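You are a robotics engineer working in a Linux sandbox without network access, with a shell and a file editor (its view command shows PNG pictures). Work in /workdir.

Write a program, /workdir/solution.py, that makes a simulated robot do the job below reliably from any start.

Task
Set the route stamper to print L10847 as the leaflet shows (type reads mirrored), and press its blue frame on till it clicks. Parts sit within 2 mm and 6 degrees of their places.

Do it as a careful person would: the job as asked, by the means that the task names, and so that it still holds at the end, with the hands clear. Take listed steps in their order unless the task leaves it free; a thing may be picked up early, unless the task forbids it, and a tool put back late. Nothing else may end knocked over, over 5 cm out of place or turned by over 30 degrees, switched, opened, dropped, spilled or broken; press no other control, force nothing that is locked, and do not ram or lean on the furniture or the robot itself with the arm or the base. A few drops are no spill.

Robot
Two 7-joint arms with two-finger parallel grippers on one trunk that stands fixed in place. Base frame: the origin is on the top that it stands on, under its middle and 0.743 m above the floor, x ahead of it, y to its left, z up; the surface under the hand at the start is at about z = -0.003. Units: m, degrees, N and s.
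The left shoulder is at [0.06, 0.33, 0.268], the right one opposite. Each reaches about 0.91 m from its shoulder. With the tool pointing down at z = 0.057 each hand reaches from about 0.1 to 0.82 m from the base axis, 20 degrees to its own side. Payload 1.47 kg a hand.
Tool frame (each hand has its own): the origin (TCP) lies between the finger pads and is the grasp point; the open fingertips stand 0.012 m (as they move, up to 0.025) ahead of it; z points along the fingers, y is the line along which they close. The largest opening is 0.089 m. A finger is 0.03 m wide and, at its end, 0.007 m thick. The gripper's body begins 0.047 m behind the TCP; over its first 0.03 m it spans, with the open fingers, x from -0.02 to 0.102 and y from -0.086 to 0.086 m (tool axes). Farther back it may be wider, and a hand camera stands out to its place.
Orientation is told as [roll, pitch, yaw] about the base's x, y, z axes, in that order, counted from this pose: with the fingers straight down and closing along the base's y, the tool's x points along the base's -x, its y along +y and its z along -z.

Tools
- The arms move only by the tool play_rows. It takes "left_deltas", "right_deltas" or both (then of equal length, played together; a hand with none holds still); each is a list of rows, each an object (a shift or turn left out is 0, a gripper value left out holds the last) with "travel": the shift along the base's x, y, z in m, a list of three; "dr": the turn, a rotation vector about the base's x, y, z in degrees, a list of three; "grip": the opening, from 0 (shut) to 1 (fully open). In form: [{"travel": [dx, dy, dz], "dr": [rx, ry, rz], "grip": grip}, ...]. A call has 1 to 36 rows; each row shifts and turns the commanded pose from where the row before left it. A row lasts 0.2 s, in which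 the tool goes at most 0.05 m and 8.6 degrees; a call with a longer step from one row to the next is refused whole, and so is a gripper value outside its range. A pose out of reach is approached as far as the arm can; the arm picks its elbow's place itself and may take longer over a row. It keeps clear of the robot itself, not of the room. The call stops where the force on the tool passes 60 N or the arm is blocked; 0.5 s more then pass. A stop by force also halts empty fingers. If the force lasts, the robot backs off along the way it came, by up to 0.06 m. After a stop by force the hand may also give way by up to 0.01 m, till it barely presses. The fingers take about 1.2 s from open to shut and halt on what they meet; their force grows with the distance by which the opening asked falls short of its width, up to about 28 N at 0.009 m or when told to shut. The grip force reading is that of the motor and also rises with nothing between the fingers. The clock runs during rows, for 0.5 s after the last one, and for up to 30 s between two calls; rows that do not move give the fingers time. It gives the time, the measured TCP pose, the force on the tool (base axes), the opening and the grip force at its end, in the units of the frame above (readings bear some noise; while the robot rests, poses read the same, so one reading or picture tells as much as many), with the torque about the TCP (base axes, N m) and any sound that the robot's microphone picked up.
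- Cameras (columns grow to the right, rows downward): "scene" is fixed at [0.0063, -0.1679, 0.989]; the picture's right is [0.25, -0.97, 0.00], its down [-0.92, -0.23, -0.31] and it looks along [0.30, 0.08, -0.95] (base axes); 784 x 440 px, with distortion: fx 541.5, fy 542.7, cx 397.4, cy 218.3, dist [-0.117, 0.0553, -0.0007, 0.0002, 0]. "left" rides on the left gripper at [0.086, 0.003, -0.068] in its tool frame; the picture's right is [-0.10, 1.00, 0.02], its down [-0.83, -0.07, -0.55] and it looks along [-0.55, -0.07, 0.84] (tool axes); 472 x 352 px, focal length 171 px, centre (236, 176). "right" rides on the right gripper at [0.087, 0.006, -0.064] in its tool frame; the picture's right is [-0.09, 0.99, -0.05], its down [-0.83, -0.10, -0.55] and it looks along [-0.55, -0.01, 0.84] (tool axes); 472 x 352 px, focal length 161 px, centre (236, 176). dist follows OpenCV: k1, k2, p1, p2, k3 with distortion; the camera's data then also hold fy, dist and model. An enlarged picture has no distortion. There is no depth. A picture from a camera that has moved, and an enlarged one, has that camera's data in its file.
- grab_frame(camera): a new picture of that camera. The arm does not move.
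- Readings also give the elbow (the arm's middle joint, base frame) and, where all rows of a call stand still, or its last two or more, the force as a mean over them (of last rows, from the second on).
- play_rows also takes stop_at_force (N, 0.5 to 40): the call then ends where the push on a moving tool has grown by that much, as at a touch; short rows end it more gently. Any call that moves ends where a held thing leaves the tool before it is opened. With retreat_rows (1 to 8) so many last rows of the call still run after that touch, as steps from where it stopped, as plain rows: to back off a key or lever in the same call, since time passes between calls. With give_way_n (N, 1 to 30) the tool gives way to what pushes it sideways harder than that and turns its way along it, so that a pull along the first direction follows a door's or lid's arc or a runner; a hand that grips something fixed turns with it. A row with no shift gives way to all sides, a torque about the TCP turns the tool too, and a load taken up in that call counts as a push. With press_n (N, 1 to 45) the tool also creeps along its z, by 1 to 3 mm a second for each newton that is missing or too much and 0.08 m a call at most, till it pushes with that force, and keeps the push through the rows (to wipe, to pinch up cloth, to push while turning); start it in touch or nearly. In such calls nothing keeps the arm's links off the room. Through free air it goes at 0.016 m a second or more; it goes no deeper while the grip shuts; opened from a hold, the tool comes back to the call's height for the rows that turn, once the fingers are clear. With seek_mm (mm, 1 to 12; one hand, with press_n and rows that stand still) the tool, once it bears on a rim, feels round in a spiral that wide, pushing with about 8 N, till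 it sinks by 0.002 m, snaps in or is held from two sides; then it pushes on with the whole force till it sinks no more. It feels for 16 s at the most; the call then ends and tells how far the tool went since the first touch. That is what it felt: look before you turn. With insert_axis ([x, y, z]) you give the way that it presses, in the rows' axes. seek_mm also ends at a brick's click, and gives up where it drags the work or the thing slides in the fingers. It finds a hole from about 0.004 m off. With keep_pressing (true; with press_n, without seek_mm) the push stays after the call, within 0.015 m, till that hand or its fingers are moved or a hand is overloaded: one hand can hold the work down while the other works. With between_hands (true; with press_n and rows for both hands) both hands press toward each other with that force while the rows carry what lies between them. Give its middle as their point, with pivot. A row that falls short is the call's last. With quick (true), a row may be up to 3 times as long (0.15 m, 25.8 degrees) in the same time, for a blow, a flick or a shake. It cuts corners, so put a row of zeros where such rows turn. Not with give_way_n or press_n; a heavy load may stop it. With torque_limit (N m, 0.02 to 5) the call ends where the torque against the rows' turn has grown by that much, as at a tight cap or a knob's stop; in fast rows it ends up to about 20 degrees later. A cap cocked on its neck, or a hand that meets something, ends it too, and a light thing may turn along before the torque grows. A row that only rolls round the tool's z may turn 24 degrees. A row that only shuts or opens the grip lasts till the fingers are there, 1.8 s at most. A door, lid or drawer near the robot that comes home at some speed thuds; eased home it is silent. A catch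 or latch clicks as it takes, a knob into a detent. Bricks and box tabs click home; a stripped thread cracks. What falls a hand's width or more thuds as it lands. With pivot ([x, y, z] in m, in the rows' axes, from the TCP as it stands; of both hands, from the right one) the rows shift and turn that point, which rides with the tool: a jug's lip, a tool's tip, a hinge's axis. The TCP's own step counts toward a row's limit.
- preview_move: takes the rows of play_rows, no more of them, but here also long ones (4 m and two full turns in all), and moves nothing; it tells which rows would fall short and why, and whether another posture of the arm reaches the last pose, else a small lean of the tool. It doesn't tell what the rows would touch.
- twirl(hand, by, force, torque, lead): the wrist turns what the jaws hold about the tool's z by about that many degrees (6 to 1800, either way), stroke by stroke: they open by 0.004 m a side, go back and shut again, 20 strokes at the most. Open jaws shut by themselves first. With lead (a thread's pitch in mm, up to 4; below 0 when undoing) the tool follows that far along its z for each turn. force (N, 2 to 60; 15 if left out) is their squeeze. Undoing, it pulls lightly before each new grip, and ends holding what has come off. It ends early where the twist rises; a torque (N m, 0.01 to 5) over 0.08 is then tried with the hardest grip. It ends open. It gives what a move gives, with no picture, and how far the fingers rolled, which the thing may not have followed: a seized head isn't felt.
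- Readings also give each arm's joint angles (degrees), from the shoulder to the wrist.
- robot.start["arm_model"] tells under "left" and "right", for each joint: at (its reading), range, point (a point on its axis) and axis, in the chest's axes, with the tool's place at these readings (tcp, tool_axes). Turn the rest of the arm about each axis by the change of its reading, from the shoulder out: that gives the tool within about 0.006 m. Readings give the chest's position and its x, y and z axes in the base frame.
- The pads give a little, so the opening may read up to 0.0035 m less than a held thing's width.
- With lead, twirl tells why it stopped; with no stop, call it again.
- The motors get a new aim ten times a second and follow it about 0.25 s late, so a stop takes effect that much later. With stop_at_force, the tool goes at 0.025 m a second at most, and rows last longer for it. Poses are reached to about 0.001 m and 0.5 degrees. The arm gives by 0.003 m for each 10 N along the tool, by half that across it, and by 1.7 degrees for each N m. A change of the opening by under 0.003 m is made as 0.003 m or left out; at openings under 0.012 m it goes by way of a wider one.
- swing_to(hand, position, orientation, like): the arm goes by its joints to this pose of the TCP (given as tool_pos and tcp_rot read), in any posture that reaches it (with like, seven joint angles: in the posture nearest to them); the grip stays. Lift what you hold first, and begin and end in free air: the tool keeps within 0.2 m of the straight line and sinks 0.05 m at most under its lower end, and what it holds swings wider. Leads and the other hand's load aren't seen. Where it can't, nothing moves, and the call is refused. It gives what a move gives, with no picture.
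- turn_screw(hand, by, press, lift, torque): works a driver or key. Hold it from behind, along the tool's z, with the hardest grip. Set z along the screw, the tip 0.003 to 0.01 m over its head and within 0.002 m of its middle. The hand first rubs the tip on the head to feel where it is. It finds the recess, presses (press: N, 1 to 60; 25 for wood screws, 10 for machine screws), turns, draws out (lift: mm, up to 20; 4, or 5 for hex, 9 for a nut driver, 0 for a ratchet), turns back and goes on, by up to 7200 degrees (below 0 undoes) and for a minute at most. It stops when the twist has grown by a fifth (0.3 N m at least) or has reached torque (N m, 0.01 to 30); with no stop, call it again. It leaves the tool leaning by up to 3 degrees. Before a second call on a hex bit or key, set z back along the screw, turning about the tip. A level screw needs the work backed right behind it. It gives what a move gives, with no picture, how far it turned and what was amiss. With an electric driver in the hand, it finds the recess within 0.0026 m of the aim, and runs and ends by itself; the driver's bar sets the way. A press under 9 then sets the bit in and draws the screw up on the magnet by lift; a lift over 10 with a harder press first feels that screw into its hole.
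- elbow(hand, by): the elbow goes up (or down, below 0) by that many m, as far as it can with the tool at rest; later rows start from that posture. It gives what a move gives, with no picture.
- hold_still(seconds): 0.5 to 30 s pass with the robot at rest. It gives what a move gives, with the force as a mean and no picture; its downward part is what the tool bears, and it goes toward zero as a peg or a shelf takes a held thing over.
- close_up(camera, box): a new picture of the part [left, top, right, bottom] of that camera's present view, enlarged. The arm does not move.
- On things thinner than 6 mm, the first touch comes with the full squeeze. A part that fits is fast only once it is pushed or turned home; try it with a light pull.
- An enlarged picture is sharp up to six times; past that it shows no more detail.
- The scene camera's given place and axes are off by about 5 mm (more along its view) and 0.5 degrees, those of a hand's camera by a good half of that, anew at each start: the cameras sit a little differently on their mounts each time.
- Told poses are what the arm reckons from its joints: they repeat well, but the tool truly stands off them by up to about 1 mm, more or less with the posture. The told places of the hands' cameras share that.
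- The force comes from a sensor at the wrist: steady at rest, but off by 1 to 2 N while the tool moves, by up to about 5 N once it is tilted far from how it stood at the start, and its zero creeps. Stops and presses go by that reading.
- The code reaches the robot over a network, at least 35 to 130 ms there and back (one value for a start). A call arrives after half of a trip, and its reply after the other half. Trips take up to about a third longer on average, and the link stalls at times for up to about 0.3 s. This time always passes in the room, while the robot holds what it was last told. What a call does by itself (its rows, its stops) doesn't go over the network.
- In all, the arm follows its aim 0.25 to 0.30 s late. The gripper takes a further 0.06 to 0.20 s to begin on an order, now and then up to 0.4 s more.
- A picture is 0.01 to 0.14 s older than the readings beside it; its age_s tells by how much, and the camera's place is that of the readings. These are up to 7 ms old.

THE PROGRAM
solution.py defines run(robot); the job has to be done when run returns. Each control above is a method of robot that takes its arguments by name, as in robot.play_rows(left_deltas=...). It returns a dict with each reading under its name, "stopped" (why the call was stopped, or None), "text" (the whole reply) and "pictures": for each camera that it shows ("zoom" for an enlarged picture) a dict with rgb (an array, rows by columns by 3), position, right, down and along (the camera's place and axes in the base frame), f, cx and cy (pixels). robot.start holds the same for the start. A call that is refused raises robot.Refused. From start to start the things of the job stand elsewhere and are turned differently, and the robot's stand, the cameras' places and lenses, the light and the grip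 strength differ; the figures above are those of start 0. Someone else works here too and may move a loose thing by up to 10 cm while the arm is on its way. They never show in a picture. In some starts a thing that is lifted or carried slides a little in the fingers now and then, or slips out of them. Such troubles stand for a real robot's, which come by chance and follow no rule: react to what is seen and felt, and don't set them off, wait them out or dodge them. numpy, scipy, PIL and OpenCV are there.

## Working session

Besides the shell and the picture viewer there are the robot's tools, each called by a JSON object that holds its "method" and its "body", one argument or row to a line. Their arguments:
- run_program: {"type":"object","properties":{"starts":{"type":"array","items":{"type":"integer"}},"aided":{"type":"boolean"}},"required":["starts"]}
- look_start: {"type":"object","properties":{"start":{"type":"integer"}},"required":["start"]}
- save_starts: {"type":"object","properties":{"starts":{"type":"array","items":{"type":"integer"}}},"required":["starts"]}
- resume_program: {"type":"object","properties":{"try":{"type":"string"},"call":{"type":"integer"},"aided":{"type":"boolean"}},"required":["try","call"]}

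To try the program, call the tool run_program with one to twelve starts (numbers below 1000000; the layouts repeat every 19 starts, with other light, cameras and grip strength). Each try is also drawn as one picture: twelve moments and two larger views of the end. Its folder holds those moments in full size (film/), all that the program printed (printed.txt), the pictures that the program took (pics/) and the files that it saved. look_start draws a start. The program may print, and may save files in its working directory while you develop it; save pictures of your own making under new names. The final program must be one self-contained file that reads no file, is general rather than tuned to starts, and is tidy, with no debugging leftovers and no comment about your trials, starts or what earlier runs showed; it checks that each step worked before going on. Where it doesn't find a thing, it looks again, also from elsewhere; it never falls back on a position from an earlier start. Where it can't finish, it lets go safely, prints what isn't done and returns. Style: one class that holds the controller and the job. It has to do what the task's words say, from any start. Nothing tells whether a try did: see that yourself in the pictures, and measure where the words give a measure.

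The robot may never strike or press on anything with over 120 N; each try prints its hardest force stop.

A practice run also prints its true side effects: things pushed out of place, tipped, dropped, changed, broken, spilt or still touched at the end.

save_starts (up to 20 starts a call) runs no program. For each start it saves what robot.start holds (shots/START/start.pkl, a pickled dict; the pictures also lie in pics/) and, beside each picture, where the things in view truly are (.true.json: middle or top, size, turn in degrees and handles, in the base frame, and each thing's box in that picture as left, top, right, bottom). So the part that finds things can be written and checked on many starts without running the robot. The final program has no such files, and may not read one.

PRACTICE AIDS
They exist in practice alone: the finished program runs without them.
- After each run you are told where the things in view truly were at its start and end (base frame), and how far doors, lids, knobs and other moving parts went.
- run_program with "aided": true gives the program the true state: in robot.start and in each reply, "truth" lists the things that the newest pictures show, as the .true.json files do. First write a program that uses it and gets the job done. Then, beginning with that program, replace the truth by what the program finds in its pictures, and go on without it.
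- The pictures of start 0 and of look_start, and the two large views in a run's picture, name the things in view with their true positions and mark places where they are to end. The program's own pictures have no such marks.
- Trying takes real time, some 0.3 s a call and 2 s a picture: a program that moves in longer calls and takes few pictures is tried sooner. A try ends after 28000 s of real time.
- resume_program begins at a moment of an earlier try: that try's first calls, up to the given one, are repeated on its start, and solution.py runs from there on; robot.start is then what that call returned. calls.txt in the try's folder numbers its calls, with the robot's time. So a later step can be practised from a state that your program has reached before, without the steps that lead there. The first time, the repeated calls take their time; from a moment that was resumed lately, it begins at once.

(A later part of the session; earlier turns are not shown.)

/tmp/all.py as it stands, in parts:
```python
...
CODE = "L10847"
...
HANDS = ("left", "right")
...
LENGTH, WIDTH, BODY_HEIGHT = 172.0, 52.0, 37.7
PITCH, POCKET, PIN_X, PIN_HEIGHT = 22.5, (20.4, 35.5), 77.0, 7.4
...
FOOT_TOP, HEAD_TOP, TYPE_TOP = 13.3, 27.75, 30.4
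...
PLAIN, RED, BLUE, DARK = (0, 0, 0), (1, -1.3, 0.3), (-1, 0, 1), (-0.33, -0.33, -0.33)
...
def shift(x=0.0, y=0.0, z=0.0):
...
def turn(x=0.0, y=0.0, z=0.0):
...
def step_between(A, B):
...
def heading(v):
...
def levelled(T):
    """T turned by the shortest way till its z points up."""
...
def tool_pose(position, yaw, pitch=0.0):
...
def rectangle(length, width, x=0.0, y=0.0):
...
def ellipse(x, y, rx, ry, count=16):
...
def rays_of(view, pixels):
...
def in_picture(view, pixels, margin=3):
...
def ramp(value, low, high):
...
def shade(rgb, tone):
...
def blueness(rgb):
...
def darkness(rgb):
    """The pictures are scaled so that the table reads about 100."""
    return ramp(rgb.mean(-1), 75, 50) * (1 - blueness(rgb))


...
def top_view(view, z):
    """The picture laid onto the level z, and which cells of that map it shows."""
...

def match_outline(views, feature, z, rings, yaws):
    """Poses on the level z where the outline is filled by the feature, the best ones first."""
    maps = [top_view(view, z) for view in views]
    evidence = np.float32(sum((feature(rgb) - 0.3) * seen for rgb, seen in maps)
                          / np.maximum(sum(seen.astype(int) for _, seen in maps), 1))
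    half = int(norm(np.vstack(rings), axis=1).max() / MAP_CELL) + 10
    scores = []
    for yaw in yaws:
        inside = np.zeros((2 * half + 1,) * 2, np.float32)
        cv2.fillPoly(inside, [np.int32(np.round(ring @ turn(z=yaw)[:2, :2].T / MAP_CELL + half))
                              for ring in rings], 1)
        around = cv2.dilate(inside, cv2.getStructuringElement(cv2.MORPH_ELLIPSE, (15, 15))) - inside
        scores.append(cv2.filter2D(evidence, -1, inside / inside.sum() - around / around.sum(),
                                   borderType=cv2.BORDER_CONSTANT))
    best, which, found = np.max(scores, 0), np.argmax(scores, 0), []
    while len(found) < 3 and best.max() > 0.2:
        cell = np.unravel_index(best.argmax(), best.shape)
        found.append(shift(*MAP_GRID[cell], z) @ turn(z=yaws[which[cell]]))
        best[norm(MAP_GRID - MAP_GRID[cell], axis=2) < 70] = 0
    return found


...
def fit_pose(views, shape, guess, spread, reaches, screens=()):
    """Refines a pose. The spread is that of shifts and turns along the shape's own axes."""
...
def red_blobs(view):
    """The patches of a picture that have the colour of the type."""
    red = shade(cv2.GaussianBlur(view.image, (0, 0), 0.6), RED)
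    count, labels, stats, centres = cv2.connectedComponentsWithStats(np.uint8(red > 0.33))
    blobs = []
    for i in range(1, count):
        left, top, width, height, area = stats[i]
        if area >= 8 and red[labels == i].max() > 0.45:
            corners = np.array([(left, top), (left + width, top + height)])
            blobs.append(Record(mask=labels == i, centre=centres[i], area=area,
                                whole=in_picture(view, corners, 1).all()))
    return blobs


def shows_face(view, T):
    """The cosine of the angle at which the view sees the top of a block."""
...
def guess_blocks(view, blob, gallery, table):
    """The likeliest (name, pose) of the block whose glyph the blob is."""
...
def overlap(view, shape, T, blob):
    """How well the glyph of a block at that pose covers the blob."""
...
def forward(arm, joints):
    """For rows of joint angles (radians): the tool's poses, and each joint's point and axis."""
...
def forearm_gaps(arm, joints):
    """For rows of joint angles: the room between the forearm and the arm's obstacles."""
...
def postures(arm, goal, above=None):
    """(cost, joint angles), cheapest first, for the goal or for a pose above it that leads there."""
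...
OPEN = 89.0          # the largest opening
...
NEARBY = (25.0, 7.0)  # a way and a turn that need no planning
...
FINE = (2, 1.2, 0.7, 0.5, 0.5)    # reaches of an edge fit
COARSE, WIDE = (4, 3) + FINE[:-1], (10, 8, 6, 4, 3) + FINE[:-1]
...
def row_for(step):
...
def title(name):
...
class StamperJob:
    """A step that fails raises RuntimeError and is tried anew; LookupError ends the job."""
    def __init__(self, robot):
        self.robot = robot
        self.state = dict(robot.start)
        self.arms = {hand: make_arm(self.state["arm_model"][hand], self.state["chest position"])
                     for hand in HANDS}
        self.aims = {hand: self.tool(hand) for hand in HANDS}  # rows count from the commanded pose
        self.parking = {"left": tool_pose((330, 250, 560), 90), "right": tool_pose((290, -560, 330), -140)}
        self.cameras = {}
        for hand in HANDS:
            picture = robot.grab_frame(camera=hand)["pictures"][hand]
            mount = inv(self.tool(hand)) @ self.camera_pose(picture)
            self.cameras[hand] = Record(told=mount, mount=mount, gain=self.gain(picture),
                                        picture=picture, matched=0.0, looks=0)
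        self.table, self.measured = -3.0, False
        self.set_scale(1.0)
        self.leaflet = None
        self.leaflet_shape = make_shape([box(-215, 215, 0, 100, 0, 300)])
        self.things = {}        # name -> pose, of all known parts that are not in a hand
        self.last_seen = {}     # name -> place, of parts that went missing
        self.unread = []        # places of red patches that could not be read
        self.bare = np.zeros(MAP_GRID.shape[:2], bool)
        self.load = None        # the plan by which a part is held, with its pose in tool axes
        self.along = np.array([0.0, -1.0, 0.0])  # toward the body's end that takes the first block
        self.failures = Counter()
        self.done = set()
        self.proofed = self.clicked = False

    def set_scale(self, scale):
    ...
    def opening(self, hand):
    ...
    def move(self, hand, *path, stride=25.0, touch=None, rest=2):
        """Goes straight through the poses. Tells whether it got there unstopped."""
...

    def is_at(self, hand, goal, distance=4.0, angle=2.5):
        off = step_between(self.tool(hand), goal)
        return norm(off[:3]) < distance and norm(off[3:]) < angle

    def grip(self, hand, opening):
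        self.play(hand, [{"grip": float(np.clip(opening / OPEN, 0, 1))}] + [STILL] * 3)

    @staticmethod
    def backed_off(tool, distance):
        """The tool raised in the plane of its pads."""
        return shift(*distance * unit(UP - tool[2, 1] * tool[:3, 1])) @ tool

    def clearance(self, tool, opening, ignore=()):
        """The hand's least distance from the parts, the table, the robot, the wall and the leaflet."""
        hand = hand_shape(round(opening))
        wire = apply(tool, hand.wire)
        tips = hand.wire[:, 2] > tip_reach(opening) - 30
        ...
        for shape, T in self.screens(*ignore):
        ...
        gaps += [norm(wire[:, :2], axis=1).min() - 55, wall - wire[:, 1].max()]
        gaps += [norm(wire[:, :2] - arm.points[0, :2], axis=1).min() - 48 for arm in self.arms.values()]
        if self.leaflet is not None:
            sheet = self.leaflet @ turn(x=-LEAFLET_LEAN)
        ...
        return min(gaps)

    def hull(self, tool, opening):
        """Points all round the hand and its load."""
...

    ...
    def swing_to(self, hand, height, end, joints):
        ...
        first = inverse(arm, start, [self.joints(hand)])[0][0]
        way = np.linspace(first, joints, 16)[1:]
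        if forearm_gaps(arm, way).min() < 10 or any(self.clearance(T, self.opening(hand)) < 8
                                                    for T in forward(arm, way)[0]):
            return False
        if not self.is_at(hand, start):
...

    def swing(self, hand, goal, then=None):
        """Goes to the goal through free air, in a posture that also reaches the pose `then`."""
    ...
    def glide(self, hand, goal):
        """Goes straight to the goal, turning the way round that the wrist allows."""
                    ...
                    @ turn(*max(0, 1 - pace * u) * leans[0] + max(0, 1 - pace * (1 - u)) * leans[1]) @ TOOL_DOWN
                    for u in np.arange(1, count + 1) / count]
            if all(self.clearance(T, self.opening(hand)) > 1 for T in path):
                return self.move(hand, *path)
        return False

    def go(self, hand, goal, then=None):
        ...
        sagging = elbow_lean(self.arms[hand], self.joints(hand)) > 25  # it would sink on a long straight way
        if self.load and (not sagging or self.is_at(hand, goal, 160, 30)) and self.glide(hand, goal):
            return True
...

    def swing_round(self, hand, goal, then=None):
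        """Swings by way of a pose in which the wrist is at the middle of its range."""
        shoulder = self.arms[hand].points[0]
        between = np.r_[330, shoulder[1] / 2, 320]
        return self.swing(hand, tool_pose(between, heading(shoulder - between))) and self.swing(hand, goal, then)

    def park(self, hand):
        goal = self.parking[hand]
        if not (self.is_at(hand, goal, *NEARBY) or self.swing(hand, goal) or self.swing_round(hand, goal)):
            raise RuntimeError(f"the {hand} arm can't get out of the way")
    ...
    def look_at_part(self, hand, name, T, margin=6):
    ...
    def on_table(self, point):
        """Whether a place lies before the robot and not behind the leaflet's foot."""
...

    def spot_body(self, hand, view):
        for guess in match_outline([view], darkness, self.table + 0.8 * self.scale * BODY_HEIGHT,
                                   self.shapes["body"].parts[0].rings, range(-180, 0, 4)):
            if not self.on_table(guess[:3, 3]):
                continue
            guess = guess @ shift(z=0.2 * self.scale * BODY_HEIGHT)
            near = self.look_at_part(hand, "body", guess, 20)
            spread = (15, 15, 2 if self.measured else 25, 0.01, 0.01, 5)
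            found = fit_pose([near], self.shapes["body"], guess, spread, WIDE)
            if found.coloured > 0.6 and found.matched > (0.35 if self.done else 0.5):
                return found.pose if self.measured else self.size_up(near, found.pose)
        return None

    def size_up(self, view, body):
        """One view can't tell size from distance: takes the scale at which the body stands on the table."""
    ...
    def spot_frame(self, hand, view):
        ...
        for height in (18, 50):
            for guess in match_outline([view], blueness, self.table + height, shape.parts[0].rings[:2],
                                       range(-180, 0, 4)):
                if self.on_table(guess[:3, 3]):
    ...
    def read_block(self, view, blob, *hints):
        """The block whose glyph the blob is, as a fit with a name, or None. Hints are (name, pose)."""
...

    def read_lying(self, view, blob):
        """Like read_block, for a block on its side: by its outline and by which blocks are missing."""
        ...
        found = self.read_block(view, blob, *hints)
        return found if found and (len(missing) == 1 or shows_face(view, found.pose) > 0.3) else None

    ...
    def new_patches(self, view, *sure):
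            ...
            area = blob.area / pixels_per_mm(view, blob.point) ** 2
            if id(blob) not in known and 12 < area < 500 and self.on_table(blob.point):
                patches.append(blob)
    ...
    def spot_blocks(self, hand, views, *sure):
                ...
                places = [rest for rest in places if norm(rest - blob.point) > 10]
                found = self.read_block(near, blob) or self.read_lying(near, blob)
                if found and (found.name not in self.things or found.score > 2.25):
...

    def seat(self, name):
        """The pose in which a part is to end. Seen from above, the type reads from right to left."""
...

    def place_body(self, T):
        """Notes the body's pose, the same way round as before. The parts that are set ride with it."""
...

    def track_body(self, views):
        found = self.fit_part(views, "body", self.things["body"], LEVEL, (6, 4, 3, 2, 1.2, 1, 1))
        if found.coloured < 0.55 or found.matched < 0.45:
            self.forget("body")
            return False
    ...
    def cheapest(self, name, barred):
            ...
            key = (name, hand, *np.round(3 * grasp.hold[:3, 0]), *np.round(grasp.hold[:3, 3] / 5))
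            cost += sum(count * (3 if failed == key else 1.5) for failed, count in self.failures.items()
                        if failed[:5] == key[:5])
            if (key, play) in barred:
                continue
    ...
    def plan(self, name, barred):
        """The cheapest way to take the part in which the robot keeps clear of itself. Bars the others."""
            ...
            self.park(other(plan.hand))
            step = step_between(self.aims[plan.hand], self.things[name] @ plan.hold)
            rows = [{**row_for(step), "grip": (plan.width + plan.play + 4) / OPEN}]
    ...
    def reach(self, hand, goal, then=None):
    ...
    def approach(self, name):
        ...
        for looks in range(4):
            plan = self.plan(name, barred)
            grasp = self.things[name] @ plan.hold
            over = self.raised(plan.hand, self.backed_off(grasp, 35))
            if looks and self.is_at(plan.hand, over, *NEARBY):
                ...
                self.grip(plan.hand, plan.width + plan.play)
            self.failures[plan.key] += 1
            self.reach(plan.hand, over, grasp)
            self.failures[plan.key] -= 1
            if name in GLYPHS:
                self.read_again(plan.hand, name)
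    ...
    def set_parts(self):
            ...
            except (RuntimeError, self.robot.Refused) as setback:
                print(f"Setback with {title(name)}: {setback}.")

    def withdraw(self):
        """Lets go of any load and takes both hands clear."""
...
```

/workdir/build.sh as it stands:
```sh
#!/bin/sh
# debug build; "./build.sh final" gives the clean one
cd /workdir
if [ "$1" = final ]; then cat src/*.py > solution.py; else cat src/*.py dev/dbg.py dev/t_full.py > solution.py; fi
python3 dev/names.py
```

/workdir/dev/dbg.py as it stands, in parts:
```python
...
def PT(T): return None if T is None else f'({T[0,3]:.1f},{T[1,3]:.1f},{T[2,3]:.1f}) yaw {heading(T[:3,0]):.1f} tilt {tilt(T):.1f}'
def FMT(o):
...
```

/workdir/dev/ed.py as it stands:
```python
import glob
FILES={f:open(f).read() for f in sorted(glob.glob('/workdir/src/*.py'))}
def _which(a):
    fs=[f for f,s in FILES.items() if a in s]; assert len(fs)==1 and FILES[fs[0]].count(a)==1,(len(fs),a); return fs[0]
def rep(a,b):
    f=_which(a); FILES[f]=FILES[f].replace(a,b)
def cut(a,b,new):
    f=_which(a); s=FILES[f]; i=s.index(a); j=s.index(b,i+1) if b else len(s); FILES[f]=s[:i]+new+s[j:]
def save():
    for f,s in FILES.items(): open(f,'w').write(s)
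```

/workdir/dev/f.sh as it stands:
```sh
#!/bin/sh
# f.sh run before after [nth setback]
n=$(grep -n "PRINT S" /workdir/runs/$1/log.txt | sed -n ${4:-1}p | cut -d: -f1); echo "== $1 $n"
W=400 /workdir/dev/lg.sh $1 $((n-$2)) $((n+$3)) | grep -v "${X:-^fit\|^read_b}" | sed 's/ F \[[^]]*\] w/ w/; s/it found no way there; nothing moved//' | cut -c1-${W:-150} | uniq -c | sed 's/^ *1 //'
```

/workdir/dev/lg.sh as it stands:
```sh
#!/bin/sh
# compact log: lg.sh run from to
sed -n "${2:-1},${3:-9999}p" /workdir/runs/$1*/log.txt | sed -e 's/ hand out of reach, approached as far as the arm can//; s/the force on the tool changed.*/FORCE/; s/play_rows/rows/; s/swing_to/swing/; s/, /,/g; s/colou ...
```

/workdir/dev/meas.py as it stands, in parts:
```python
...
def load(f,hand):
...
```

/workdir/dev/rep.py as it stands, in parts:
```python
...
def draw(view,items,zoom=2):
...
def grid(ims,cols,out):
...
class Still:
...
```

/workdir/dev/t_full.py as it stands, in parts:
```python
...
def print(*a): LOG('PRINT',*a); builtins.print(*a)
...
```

View /tmp/a.png

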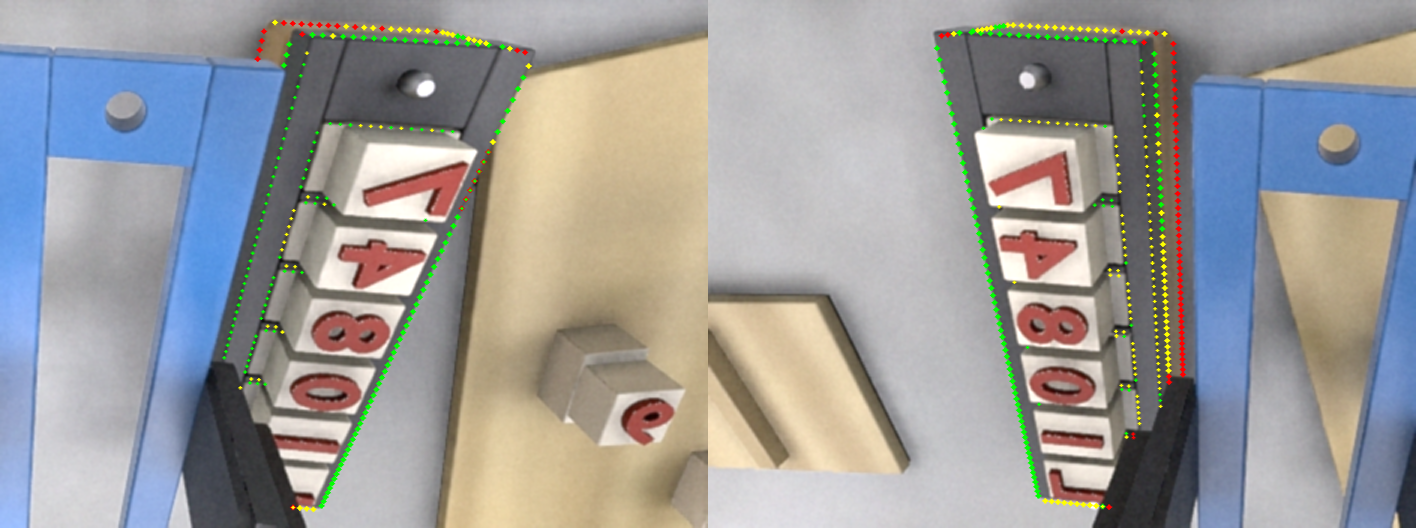

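```bash
cd /workdir && cat > /tmp/e.py <<'EOF'
exec(open('/workdir/dev/ed.py').read())
# body tracking
rep('''LEVEL, (6, 4, 3, 2, 1.2, 1, 1))
        if found.coloured < 0.55 or found.matched < 0.45:''','''LEVEL, (6, 4, 3, 2, last, last, last))
        if found.coloured < 0.5 or found.matched < 0.45:''')
rep('''    def track_body(self, views):
''','''    def track_body(self, views):
        """Refines the body's pose, or forgets the body if it isn't there."""
        last = 1 + ramp(norm(views[0].pose - views[-1].pose), 0, 100)  # views from two places agree less well
''')
# body search
rep('''    return ramp(rgb.mean(-1), 75, 50) * (1 - blueness(rgb))''','''    return ramp(rgb.mean(-1), 75, 50) * (1 - blueness(rgb)) * ramp(shade(rgb, BLUE), -0.9, -0.6)''')
cut('''    def spot_body(self, hand, view):''','''    def size_up''','''    def spot_body(self, hand, view):
        shape, height = self.shapes["body"], self.scale * BODY_HEIGHT
        filled = [self.scale * rectangle(*POCKET) + self.offset(name)[:2, 3] for name in self.done]
        for guess in match_outline(view, darkness, self.table + 0.8 * height, shape.parts[0].rings + filled):
            if self.on_table(guess[:3, 3]):
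                guess = guess @ shift(z=0.2 * height)
                near = self.look_at_part(hand, "body", guess, 20)
                found = fit_pose([near], shape, guess, (15, 15, 2 if self.measured else 25, 0.01, 0.01, 5), WIDE,
                                 [(self.shapes[name], guess @ self.offset(name)) for name in self.done])
                if found.good:
                    return found.pose if self.measured else self.size_up(near, found.pose)
        return None

''')
rep('''            for guess in match_outline([view], blueness, self.table + height, shape.parts[0].rings[:2],
                                       range(-180, 0, 4)):''','''            for guess in match_outline(view, blueness, self.table + height, shape.parts[0].rings[:2]):''')
cut('''def match_outline(''','''    half = int(''','''def match_outline(view, feature, z, rings):
    """Poses on the level z where the outline is filled by the feature, the best ones first."""
    rgb, seen = top_view(view, z)
    evidence, yaws = np.float32((feature(rgb) - 0.3) * seen), range(0, 360, 4)
''')
rep('while len(found) < 3 and','while len(found) < 4 and')
cut('''    def seat(self, name):''','''    def place_body''','''    def offset(self, name):
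        """A part's seat in the body's axes. Seen from above, the type reads from right to left."""
        if name == "frame":
            return np.eye(4)
        return shift(*self.scale * np.array([PITCH * (2.5 - CODE.index(name)), 0, -FOOT_TOP]))

    def seat(self, name):
        return self.things["body"] @ self.offset(name)

''')
# red patches
rep('''    """The patches of a picture that have the colour of the type."""
''','''    """The patches of a picture that have the colour of the type and stand on a colourless ground."""
    colourless = np.abs(shade(view.image, BLUE)) < 0.5
''')
rep('''            corners = np.array([(left, top), (left + width, top + height)])
            blobs.append(Record(mask=labels == i, centre=centres[i], area=area,
                                whole=in_picture(view, corners, 1).all()))
''','''            corners = np.array([(left, top), (left + width, top + height)])
            around = cv2.dilate(np.uint8(mask), np.ones((9, 9), np.uint8)) > mask
            if colourless[around].mean() > 0.5:
                blobs.append(Record(mask=mask, centre=centres[i], area=area, whole=in_picture(view, corners, 1).all()))
''')
rep('''if area >= 8 and red[labels == i].max() > 0.45:''','''if area >= 8 and red[mask := labels == i].max() > 0.45:''')
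rep('''(len(missing) == 1 or shows_face''','''(set(missing) <= set(CODE) or shows_face''')
# motion
rep('''"right": tool_pose((290, -560, 330), -140)}''','''"right": tool_pose((390, -480, 535), -125)}''')
rep('''        if forearm_gaps(arm, way).min() < 10 or any(self.clearance(T, self.opening(hand)) < 8
                                                    for T in forward(arm, way)[0]):
''','''        if forearm_gaps(arm, way).min() < 10 or not self.is_free(hand, forward(arm, way)[0], 8):
''')
rep('''            if all(self.clearance(T, self.opening(hand)) > 1 for T in path):''','''            if self.is_free(hand, path, 1):''')
rep('''        gaps += [norm(wire[:, :2] - arm.points[0, :2], axis=1).min() - 48 for arm in self.arms.values()]
''','''        gaps += [norm(wire[:, :2] - arm.points[0, :2], axis=1).min() - 48 for arm in self.arms.values() if robot]
''')
rep('''def clearance(self, tool, opening, ignore=()):''','''def clearance(self, tool, opening, ignore=(), robot=True):''')
rep('''    def hull(self, tool, opening):''','''    def is_free(self, hand, way, gap):
        """Whether the hand keeps that gap all the way, or what gap it has at first. The arms see to themselves."""
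        gaps = [self.clearance(tool, self.opening(hand), robot=False) for tool in way]
        return min(gaps) > min(gap, gaps[0] - 1)

    def hull(self, tool, opening):''')
rep('way = np.linspace(first, joints, 16)[1:]','way = np.linspace(first, joints, 16)')
rep('forearm_gaps(arm, way).min()','forearm_gaps(arm, way[2:]).min()')
rep('''for u in np.arange(1, count + 1) / count]''','''for u in np.linspace(0, 1, count + 1)]''')
rep('''                return self.move(hand, *path)
''','''                return self.move(hand, *path[1:])
''')
rep('''        if self.load and (not sagging or self.is_at(hand, goal, 160, 30)) and self.glide(hand, goal):''',
'''        loaded = self.load and self.load.hand == hand
        if loaded and (not sagging or self.is_at(hand, goal, 160, 30)) and self.glide(hand, goal):''')
rep('''        if not (self.is_at(hand, goal, *NEARBY) or self.swing(hand, goal) or self.swing_round(hand, goal)):''',
'''        if not (self.is_at(hand, goal, *NEARBY) or self.swing(hand, goal) or self.swing_round(hand, goal)):''')
rep('''        between = np.r_[330, shoulder[1] / 2, 320]
        return self.swing(hand, tool_pose(between, heading(shoulder - between))) and self.swing(hand, goal, then)
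''','''        place = np.r_[330, shoulder[1] / 2, 350]
        between = tool_pose(place, heading(shoulder - place))
        return (self.swing(hand, between) or self.glide(hand, between)) and self.swing(hand, goal, then)
''')
cut('''            step = step_between(self.aims[plan.hand], self.things[name] @ plan.hold)''','''    @staticmethod
    def hand_for''','''            places = [self.things[name]]
            if plan.seated is not None:
                places += [shift(z=height) @ self.seat(name) @ plan.seated for height in (0, 50)]
            if all(self.attains(plan.hand, T @ plan.hold, plan.width + plan.play + 4) for T in places):
                return plan
            barred.append((plan.key, plan.play))

    def attains(self, hand, tool, opening):
        rows = [{**row_for(step_between(self.aims[hand], tool)), "grip": opening / OPEN}]
        verdict = self.robot.preview_move(**{hand + "_deltas": rows})["text"]
        return "fall short" not in verdict or "another posture" in verdict

''')
# failure counting
rep('''            cost += sum(count * (3 if failed == key else 1.5) for failed, count in self.failures.items()
                        if failed[:5] == key[:5])
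''','''            cost += sum(failed[:n] == key[:n] for failed in self.failed for n in (2, 5, 8))
''')
rep('''            self.failures[plan.key] += 1
            self.reach(plan.hand, over, grasp)
            self.failures[plan.key] -= 1
''','''            self.reach(plan.hand, over, grasp)
''')
rep('''        self.failures[plan.key] += 1
''','')
rep('''        self.failures[plan.key] -= 1
''','')
rep('''            plan = self.plan(name, barred)
''','''            plan = self.plan(name, barred)
            self.trying = plan.key
''')
rep('''        self.failures = Counter()
''','''        self.trying = ()        # the key of the plan in hand
        self.failed = []        # the keys of plans that met a setback
''')
rep('''                print(f"Setback with {title(name)}: {setback}.")
''','''                print(f"Setback with {title(name)}: {setback}.")
                self.failed.append(self.trying)
''')
save()
EOF
python3 /tmp/e.py; ./build.sh; cat > /tmp/t1.py <<'EOF'
exec(open('/workdir/dev/rep.py').read())
j=StamperJob(Still(36)); ims=[]
for h in HANDS: print([(round(c,1),np.degrees(q).round().tolist()) for c,q in postures(j.arms[h],j.parking[h])[:1]])
for k,(v,b,table,scale) in enumerate(pickle.load(open('/tmp/l36.pkl','rb'))):
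    v=Record(**v); b=Record(**b); j.table=table
    if k==0: j.set_scale(scale)
    around=cv2.dilate(np.uint8(b.mask),np.ones((9,9),np.uint8))>b.mask
    share=(np.abs(shade(v.image,BLUE))<.5)[around].mean()
    if share<.3: continue
    j.things={k:shift(0,0,0) for k in 'L107H36'}
    f=j.read_lying(v,b); print(k,b.point.round(),round(share,2),FMT(f), f and round(shows_face(v,f.pose),2))
    if k==0:
        for name,g in guess_blocks(v,b,j.gallery,table):
            f=fit_pose([v], j.shapes[name], g, (12, 12, 12, 7, 7, 7), (2, 1.5) + FINE[1:]); print('  ',name,PT(g),FMT(f),round(overlap(v,j.shapes[name],f.pose,b),2))
    ims.append(cv2.resize(draw(v,[(j.shapes[getattr(f,'name','L')],f.pose)] if f else [],1),None,fx=.7,fy=.7))
grid(ims,4,'/tmp/a.png')
EOF
python3 /tmp/t1.py | sed 's/np.float64//g'
```

```text
[((0.8), [17.0, -19.0, 0.0, 78.0, -0.0, 121.0, -73.0])]
[((2.1), [-24.0, -8.0, 0.0, 73.0, 0.0, 115.0, -79.0])]
0 [232.  63.  26.] 0.98 None None
   L (232.9,56.6,-7.6) yaw 71.0 tilt 12.1 {pose:(232.9,55.3,-10.1) yaw 69.2 tilt 14.0 coloured:0.54 matched:0.59} 0.83
   L (228.5,61.5,-5.4) yaw 65.3 tilt 0.0 {pose:(227.8,59.5,-16.2) yaw 68.1 tilt 0.9 coloured:0.48 matched:0.51} 0.91
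   L (216.3,52.6,-1.4) yaw 75.8 tilt 31.1 {pose:(214.3,52.5,-9.9) yaw 74.1 tilt 33.6 coloured:0.63 matched:0.38} 0.88
   L (211.6,54.9,12.0) yaw 81.6 tilt 42.1 {pose:(212.8,52.6,-5.2) yaw 77.6 tilt 37.5 coloured:0.69 matched:0.28} 0.88
16 [304. 106.  26.] 0.97 None None
17 [246. 252.  26.] 1.0 {pose:(243.6,218.0,5.8) yaw 74.7 tilt 91.1 coloured:0.80 matched:0.63 name:4 overlap:0.81} 0.1
18 [232. 164.  26.] 0.99 {pose:(242.9,130.4,5.1) yaw -61.2 tilt 90.1 coloured:0.63 matched:0.80 name:8 overlap:0.76} 0.06
24 [212. 151.  26.] 0.99 {pose:(242.2,129.5,5.9) yaw 152.2 tilt 91.0 coloured:0.70 matched:0.71 name:8 overlap:0.94} 0.27
25 [  6. 202.  26.] 0.4 None None
26 [206. 144.  26.] 0.99 {pose:(242.5,129.3,4.7) yaw 172.3 tilt 90.7 coloured:0.71 matched:0.72 name:8 overlap:0.92} 0.22
27 [243. 252.  26.] 1.0 None None
28 [231. 169.  26.] 1.0 {pose:(242.8,129.8,5.3) yaw 109.8 tilt 90.7 coloured:0.68 matched:0.73 name:8 overlap:0.91} 0.22
29 [ 550. -447.   26.] 0.85 None None
30 [ 547. -470.   26.] 0.86 None None
31 [ 536. -476.   26.] 0.86 None None
```

View /tmp/a.png

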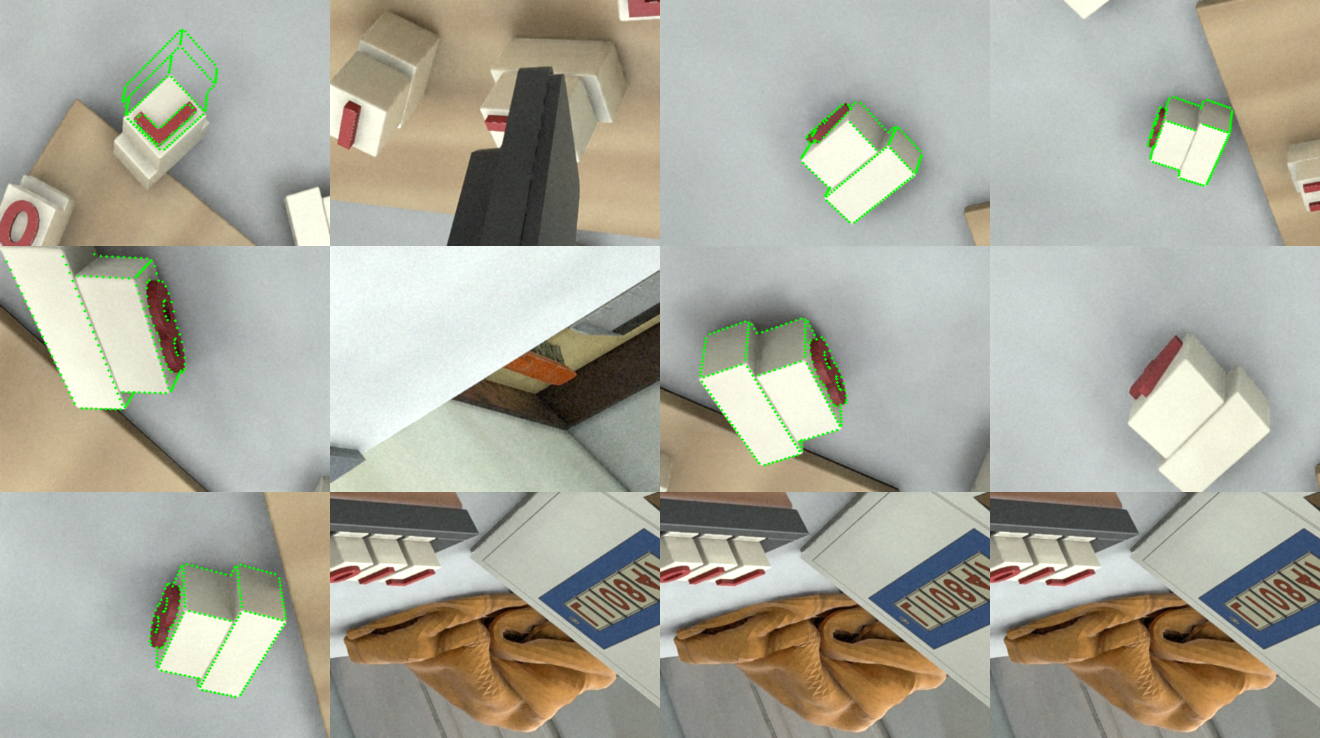

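```bash
cd /workdir && cat > /tmp/e.py <<'EOF'
exec(open('/workdir/dev/ed.py').read())
rep('''    def read_lying(self, view, blob):''','''    def read_leaning(self, view, blob):
        """Like read_block, trying all the ways that the block might lean."""
        top = shift(z=self.scale * TYPE_TOP)
        hints = [(name, levelled(T @ top) @ turn(*lean) @ inv(top))
                 for name, T in guess_blocks(view, blob, self.gallery, self.table)[:1]
                 for lean in ellipse(0, 0, 17, 17, 10)]
        return self.read_block(view, blob, *hints)

    def read_lying(self, view, blob):''')
rep('self.read_block(near, blob) or self.read_lying','self.read_block(near, blob) or self.read_leaning(near, blob) or self.read_lying')
rep('''            if id(blob) not in known and 12 < area < 500 and self.on_table(blob.point):''',
'''            steep = rays_of(view, blob.centre)[0, 2] < -0.4
            if id(blob) not in known and steep and 12 < area < 500 and self.on_table(blob.point):''')
save()
EOF
python3 /tmp/e.py; ./build.sh; cat > /tmp/t1.py <<'EOF'
exec(open('/workdir/dev/rep.py').read())
j=StamperJob(Still(36))
v,b,table,scale=pickle.load(open('/tmp/l36.pkl','rb'))[0]
v=Record(**v); b=Record(**b); j.table=table; j.set_scale(scale); print(FMT(j.read_leaning(v,b)))
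EOF
python3 /tmp/t1.py
```

```text
{pose:(238.1,61.0,0.9) yaw 72.7 tilt 17.6 coloured:0.90 matched:0.85 name:L overlap:0.89}
```

{"method": "run_program", "body": {
  "starts": [18,20,25,36],
  "aided": true
}}

```text
start 18: the program ran to its end; ended at 330 s after 311 calls; force stops 0; side effects: none; picture: runs/029_start18/film.png
truly, at the start (base frame, m): route stamper body middle [0.195, -0.007, 0.017], turned 168.0 degrees; figure four type block middle [0.281, 0.222, 0.018], turned -168.0 degrees; figure zero type block middle [0.2, 0.094, 0.018], turned 11.0 degrees; figure seven type block middle [0.151, 0.072, 0.018], turned 170.0 degrees; figure one type block middle [0.252, 0.142, 0.018], turned -56.0 degrees; letter l type block middle [0.33, 0.215, 0.018], turned -39.0 degrees; figure eight type block middle [0.189, 0.183, 0.018], turned 73.0 degrees; blue locking frame middle [0.223, -0.232, 0.016], turned -97.0 degrees; route stamper leaflet middle [0.494, -0.027, 0.129], turned -82.0 degrees; figure three type block middle [0.308, 0.153, 0.018], turned -85.0 degrees; figure six type block middle [0.243, 0.09, 0.018], turned -88.0 degrees; type board middle [0.237, 0.146, 0.0], turned -85.0 degrees; letter h type block middle [0.167, 0.14, 0.018], turned -85.0 degrees
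truly, at the end (base frame, m): route stamper body middle [0.197, -0.009, 0.017], turned 168.0 degrees; figure four type block middle [0.167, -0.002, 0.033], turned -12.0 degrees; figure zero type block middle [0.208, -0.011, 0.033], turned 168.0 degrees; figure seven type block middle [0.147, 0.002, 0.033], turned -12.0 degrees; figure one type block middle [0.228, -0.016, 0.033], turned 168.0 degrees; letter l type block middle [0.248, -0.02, 0.033], turned -12.0 degrees; figure eight type block middle [0.187, -0.007, 0.033], turned -12.0 degrees; blue locking frame middle [0.197, -0.009, 0.036], turned 168.0 degrees; figure six type block middle [0.243, 0.09, 0.018], turned -88.0 degrees; letter h type block middle [0.167, 0.14, 0.018], turned -85.0 degrees; type board middle [0.237, 0.146, 0.0], turned -85.0 degrees; figure three type block middle [0.308, 0.153, 0.018], turned -85.0 degrees; frame rest middle [0.223, -0.232, 0.004], turned -97.0 degrees; route stamper leaflet middle [0.494, -0.027, 0.129], turned -82.0 degrees
Setback with block 7: it is not where it was seen.
The stamper is set to print L10847 and its frame has clicked on.

start 20: the program ran to its end; ended at 350 s after 342 calls; force stops 0; side effects: none; picture: runs/029_start20/film.png
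truly, at the start (base frame, m): route stamper body middle [0.218, -0.18, 0.023], turned 2.0 degrees; figure four type block middle [0.267, 0.131, 0.023], turned -63.0 degrees; figure zero type block middle [0.201, 0.117, 0.023], turned -178.0 degrees; figure seven type block middle [0.357, 0.116, 0.023], turned -137.0 degrees; figure one type block middle [0.199, 0.168, 0.02], turned -13.0 degrees; letter l type block middle [0.315, 0.142, 0.023], turned -93.0 degrees; figure eight type block middle [0.348, -0.019, 0.023], turned 27.0 degrees; blue locking frame middle [0.236, -0.411, 0.017], turned 163.0 degrees; figure three type block middle [0.353, 0.07, 0.023], turned -87.0 degrees; route stamper leaflet middle [0.512, -0.172, 0.131], turned -91.0 degrees; type board middle [0.281, 0.066, 0.003], turned -87.0 degrees; figure six type block middle [0.284, 0.009, 0.023], turned -90.0 degrees; letter h type block middle [0.209, 0.062, 0.023], turned -87.0 degrees; frame rest middle [0.22, -0.422, 0.007], turned -90.0 degrees
truly, at the end (base frame, m): route stamper body middle [0.217, -0.179, 0.023], turned 2.0 degrees; figure four type block middle [0.253, -0.178, 0.041], turned -178.0 degrees; figure zero type block middle [0.205, -0.18, 0.041], turned -178.0 degrees; figure seven type block middle [0.277, -0.177, 0.041], turned -178.0 degrees; figure one type block middle [0.181, -0.181, 0.041], turned 2.0 degrees; letter l type block middle [0.157, -0.182, 0.041], turned -178.0 degrees; figure eight type block middle [0.229, -0.179, 0.041], turned -178.0 degrees; blue locking frame middle [0.217, -0.179, 0.045], turned -178.0 degrees; figure six type block middle [0.284, 0.009, 0.023], turned -90.0 degrees; letter h type block middle [0.209, 0.062, 0.023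], turned -87.0 degrees; frame rest middle [0.22, -0.422, 0.007], turned -90.0 degrees; route stamper leaflet middle [0.512, -0.172, 0.131], turned -91.0 degrees; type board middle [0.281, 0.066, 0.003], turned -87.0 degrees; figure three type block middle [0.353, 0.07, 0.023], turned -87.0 degrees
The stamper is set to print L10847 and its frame has clicked on.

start 25: the program ran to its end; ended at 493 s after 426 calls; force stops 0; side effects: none; picture: runs/029_start25/film.png
truly, at the start (base frame, m): route stamper body middle [0.285, -0.046, 0.018], turned 82.0 degrees; figure four type block middle [0.236, 0.263, 0.02], turned -59.0 degrees; figure zero type block middle [0.091, 0.099, 0.012], turned 127.0 degrees; figure seven type block middle [0.176, 0.254, 0.02], turned 54.0 degrees; figure one type block middle [0.031, 0.198, 0.012], turned 14.0 degrees; letter l type block middle [0.108, 0.236, 0.02], turned -86.0 degrees; figure eight type block middle [0.216, 0.31, 0.012], turned 63.0 degrees; blue locking frame middle [0.371, -0.258, 0.014], turned 66.0 degrees; route stamper leaflet middle [0.445, 0.195, 0.13], turned -62.0 degrees; figure six type block middle [0.221, 0.138, 0.02], turned -68.0 degrees; figure three type block middle [0.259, 0.215, 0.02], turned -65.0 degrees; type board middle [0.198, 0.186, 0.002], turned -65.0 degrees; letter h type block middle [0.138, 0.157, 0.02], turned -65.0 degrees; frame rest middle [0.389, -0.257, 0.006], turned -46.0 degrees; small orange t-shirt middle [0.691, -0.242, 0.027], its own corners (two of the hem, then the upper outer ends) [[0.741, -0.213, -0.001], [0.702, -0.226, -0.001], [0.757, -0.308, -0.002], [0.635, -0.247, -0.002]], the middle of its top edge [0.704, -0.301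, 0.018], 18% lying open
truly, at the end (base frame, m): route stamper body middle [0.285, -0.048, 0.018], turned 81.0 degrees; figure four type block middle [0.29, -0.017, 0.034], turned -98.0 degrees; figure zero type block middle [0.283, -0.058, 0.034], turned 82.0 degrees; figure seven type block middle [0.293, 0.004, 0.034], turned -99.0 degrees; figure one type block middle [0.28, -0.078, 0.034], turned 81.0 degrees; letter l type block middle [0.277, -0.1, 0.034], turned -99.0 degrees; figure eight type block middle [0.286, -0.037, 0.034], turned -98.0 degrees; blue locking frame middle [0.285, -0.048, 0.037], turned 81.0 degrees; figure six type block middle [0.221, 0.138, 0.02], turned -68.0 degrees; frame rest middle [0.389, -0.257, 0.006], turned -46.0 degrees; letter h type block middle [0.138, 0.157, 0.02], turned -65.0 degrees; route stamper leaflet middle [0.445, 0.195, 0.13], turned -62.0 degrees; type board middle [0.198, 0.186, 0.002], turned -65.0 degrees; figure three type block middle [0.259, 0.215, 0.02], turned -65.0 degrees
Setback with block 1: it has shifted in the fingers.
The stamper is set to print L10847 and its frame has clicked on.

start 36: the program ran to its end; ended at 376 s after 377 calls; force stops 0; side effects: none; picture: runs/029_start36/film.png
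truly, at the start (base frame, m): route stamper body middle [0.334, -0.143, 0.019], turned 139.0 degrees; figure four type block middle [0.239, 0.232, 0.006], turned -75.0 degrees; figure zero type block middle [0.293, 0.032, 0.019], turned 92.0 degrees; figure seven type block middle [0.341, 0.214, 0.011], turned 58.0 degrees; figure one type block middle [0.349, 0.097, 0.019], turned 138.0 degrees; letter l type block middle [0.234, 0.062, 0.016], turned 73.0 degrees; figure eight type block middle [0.232, 0.14, 0.006], turned -45.0 degrees; blue locking frame middle [0.256, -0.331, 0.013], turned 171.0 degrees; route stamper leaflet middle [0.581, -0.168, 0.128], turned -99.0 degrees; figure three type block middle [0.425, 0.086, 0.019], turned -98.0 degrees; type board middle [0.357, 0.096, 0.0], turned -98.0 degrees; figure six type block middle [0.35, 0.042, 0.019], turned -101.0 degrees; letter h type block middle [0.289, 0.105, 0.019], turned -98.0 degrees; small orange t-shirt middle [0.501, -0.584, 0.026], its own corners (two of the hem, then the upper outer ends) [[0.433, -0.58, -0.003], [0.473, -0.596, -0.003], [0.557, -0.663, -0.003], [0.395, -0.562, -0.003]], the middle of its top edge [0.571, -0.579, 0.0], 20% lying open; frame rest middle [0.253, -0.346, 0.004], turned -120.0 degrees
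truly, at the end (base frame, m): route stamper body middle [0.334, -0.143, 0.019], turned 139.0 degrees; figure four type block middle [0.308, -0.12, 0.036], turned -41.0 degrees; figure zero type block middle [0.342, -0.151, 0.036], turned 139.0 degrees; figure seven type block middle [0.291, -0.106, 0.036], turned -41.0 degrees; figure one type block middle [0.36, -0.166, 0.036], turned 139.0 degrees; letter l type block middle [0.378, -0.181, 0.036], turned -41.0 degrees; figure eight type block middle [0.325, -0.136, 0.036], turned -41.0 degrees; blue locking frame middle [0.334, -0.143, 0.04], turned 139.0 degrees; figure six type block middle [0.35, 0.042, 0.019], turned -101.0 degrees; route stamper leaflet middle [0.581, -0.168, 0.128], turned -99.0 degrees; frame rest middle [0.253, -0.345, 0.004], turned -120.0 degrees; figure three type block middle [0.426, 0.086, 0.019], turned -98.0 degrees; type board middle [0.357, 0.096, 0.0], turned -98.0 degrees; letter h type block middle [0.289, 0.105, 0.019], turned -98.0 degrees
The stamper is set to print L10847 and its frame has clicked on.
```

```bash
cd /workdir; cp -r src /tmp/src_029; python3 dev/judge.py 029 | grep -v "TRUTH moved.*\[.* 1[0-9]\.\]$"; X=zzz dev/f.sh 029_start18 14 3
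```

```text
029_start18 311 calls; refused 0 stops 3 elbow y 0.379 -0.3641 maxF 35.5
    294 PRINT Setback with block 7: it is not where it was seen.
029_start20 342 calls; refused 19 stops 3 elbow y 0.4139 -0.3909 maxF 32.5
    19 ['left: row 1 (row 1: the arm would meet the other arm; short by 0.01 m and 0.0 degrees)']
    32 ['left: row 1 (row 1: the arm would meet the other arm; short by 0.01 m and 0.0 degrees)']
    33 ['left: row 1 (row 1: the arm would meet the other arm; short by 0.022 m and 0.0 degrees)'
    99 ['left: row 3 (row 3: the arm would meet the other arm; short by 0.009 m and 0.0 degrees)'
    101 ['left: row 1 (row 1: the arm would meet the other arm; short by 0.009 m and 0.0 degrees)'
029_start25 426 calls; refused 0 stops 5 elbow y 0.5462 -0.3518 maxF 22.7
    180 PRINT Setback with block 1: it has shifted in the fingers.
029_start36 377 calls; refused 0 stops 3 elbow y 0.4 -0.605 maxF 38.2
== 029_start18 294
fit 7 -> {(150.6,71.9,4.0) yaw 170.2 tilt 0.3 c:1.00 m:0.93}
fit 7 -> {(150.6,71.8,4.0) yaw 170.1 tilt 0.0 c:0.99 m:0.92}
plan 7 -> {hold:(-6.0,0.0,39.8) yaw -0.0 tilt 180.0 width:23.06 cost:3.70 hand:left name:7}
is_seated 7 -> False
 [212] rows left 218.0 [0.1565,0.0704,0.0884] [-0.1,0.0,-9.9] [26,-34,49,164,36,45,-147] w 0.0341 
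 [213] rows left 219.2 [0.1565,0.0704,0.0884] [-0.1,0.0,-9.9] [26,-34,49,164,36,45,-147] w 0.0341 
TRUTH moved figure seven type block [151. 72. 18.] [199. 92. 18.]
 [214] rows left 222.7 [0.1566,0.0713,0.044] [-0.1,0.1,-9.9] [21,-22,57,166,37,31,-146] w 0.0341 
fit 7 -> {(146.3,72.0,7.0) yaw 166.5 tilt 0.0 c:0.00 m:0.26}
fit 7 -> {(143.7,71.3,9.0) yaw 162.0 tilt 3.3 c:0.00 m:0.29}
fit 7 -> {(141.7,71.6,9.9) yaw 158.9 tilt 5.3 c:0.00 m:0.29}
fit 7 -> {(145.2,72.2,6.5) yaw 163.7 tilt 3.4 c:0.00 m:0.30}
fit 7 -> {(144.6,71.9,6.3) yaw 162.4 tilt 0.0 c:0.00 m:0.27}
forget 7 -> None
PRINT Setback with block 7: it is not where it was seen.
 [216] rows left 224.1 [0.1563,0.0704,0.0883] [-0.2,0.0,-10.0] [26,-34,50,164,37,46,-147] w 0.0341 
 [217] rows left 225.4 [0.1563,0.0718,0.1453] [-0.2,0.0,-9.9] [27,-44,42,160,33,60,-147] w 0.0341 
 [218] swing left 226.9 [0.1779,0.0785,0.2584] [-0.2,8.1,-0.8] [-3,-56,43,140,38,95,-158] w 0.0341 
```

```bash
cd /workdir && python3 - <<'EOF'
import pickle,glob,numpy as np
for d in sorted(glob.glob('/workdir/runs/02[5-9]*')):
    st,log=pickle.load(open(d+'/rec.pkl','rb')); prev=0
    for i,(n,k,o) in enumerate(log):
        if isinstance(o,dict) and n in('play_rows','swing_to') and o['left_elbow'][1]>0.47 and abs(o['left_elbow'][1]-prev)>.012:
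            prev=o['left_elbow'][1]
            print(d[-11:],i+1,n[:4],o['left_elbow'],o['left_tool_pos'],np.round(o['left_tcp_rot']).tolist(),[round(a) for a in o['left_joint angles']])
EOF
```

```text
/025_start6 147 play [0.0051, 0.4719, 0.5239] [0.0227, 0.1966, 0.092] [-0.0, 42.0, -166.0] [86, -35, 58, 166, 6, 71, 139]
/025_start6 157 play [0.0101, 0.49, 0.514] [0.0245, 0.1974, 0.1053] [0.0, 42.0, -165.0] [88, -39, 56, 166, 6, 74, 137]
/025_start6 158 play [0.0199, 0.5279, 0.4869] [0.0248, 0.1976, 0.3922] [0.0, 42.0, -165.0] [86, -51, 32, 129, -13, 118, 114]
/025_start6 218 play [0.2889, 0.4719, 0.3941] [0.0946, 0.0955, 0.1034] [0.0, 0.0, 126.0] [138, -69, -62, 167, -59, 76, 73]
026_start17 150 play [0.227, 0.5269, 0.4159] [-0.0536, 0.1974, 0.1419] [0.0, -27.0, -53.0] [137, -68, 33, 177, 4, 71, -85]
026_start17 157 play [0.202, 0.5419, 0.421] [-0.0528, 0.197, 0.3096] [-0.0, -27.0, -53.0] [128, -68, 21, 151, -7, 92, -96]
027_start25 113 play [0.0021, 0.477, 0.52] [0.0238, 0.1964, 0.0931] [0.0, 42.0, -166.0] [85, -36, 59, 166, 6, 71, 138]
027_start25 123 play [0.0052, 0.4909, 0.512] [0.0239, 0.196, 0.1069] [0.0, 42.0, -165.0] [86, -40, 57, 166, 7, 74, 136]
027_start25 129 play [0.024, 0.5409, 0.4739] [0.0241, 0.1962, 0.2209] [0.0, 42.0, -165.0] [90, -53, 42, 155, 0, 96, 125]
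027_start25 151 play [0.003, 0.477, 0.5209] [0.0243, 0.1962, 0.0935] [-0.0, 42.0, -166.0] [85, -36, 58, 167, 6, 71, 138]
027_start25 161 play [0.0059, 0.4899, 0.513] [0.0242, 0.1958, 0.107] [-0.0, 42.0, -166.0] [86, -39, 56, 166, 6, 74, 136]
027_start25 166 play [0.002, 0.477, 0.5202] [0.0243, 0.1953, 0.0929] [-0.0, 42.0, -166.0] [85, -36, 58, 167, 6, 71, 138]
027_start25 167 play [0.0239, 0.5319, 0.484] [0.0247, 0.1952, 0.1855] [0.0, 42.0, -166.0] [90, -50, 45, 159, 2, 90, 128]
027_start28 9 swin [0.1051, 0.5069, 0.5031] [0.4607, 0.2693, 0.2521] [-0.0, -0.0, 0.0] [89, -41, -64, 124, -37, 79, -140]
027_start36 235 play [-0.144, 0.4999, 0.4019] [0.0383, 0.2001, 0.1566] [-0.0, -25.0, 175.0] [43, -73, 15, 175, 30, 98, 39]
029_start25 115 play [-0.007, 0.485, 0.5131] [0.0233, 0.1959, 0.0927] [0.0, 42.0, -166.0] [82, -38, 62, 166, 9, 71, 136]
029_start25 125 play [-0.0019, 0.5001, 0.505] [0.024, 0.1959, 0.1062] [0.0, 42.0, -166.0] [84, -42, 59, 166, 9, 75, 134]
029_start25 126 play [0.018, 0.5462, 0.4679] [0.0241, 0.1962, 0.2338] [0.0, 42.0, -166.0] [88, -55, 42, 154, -1, 98, 122]
```

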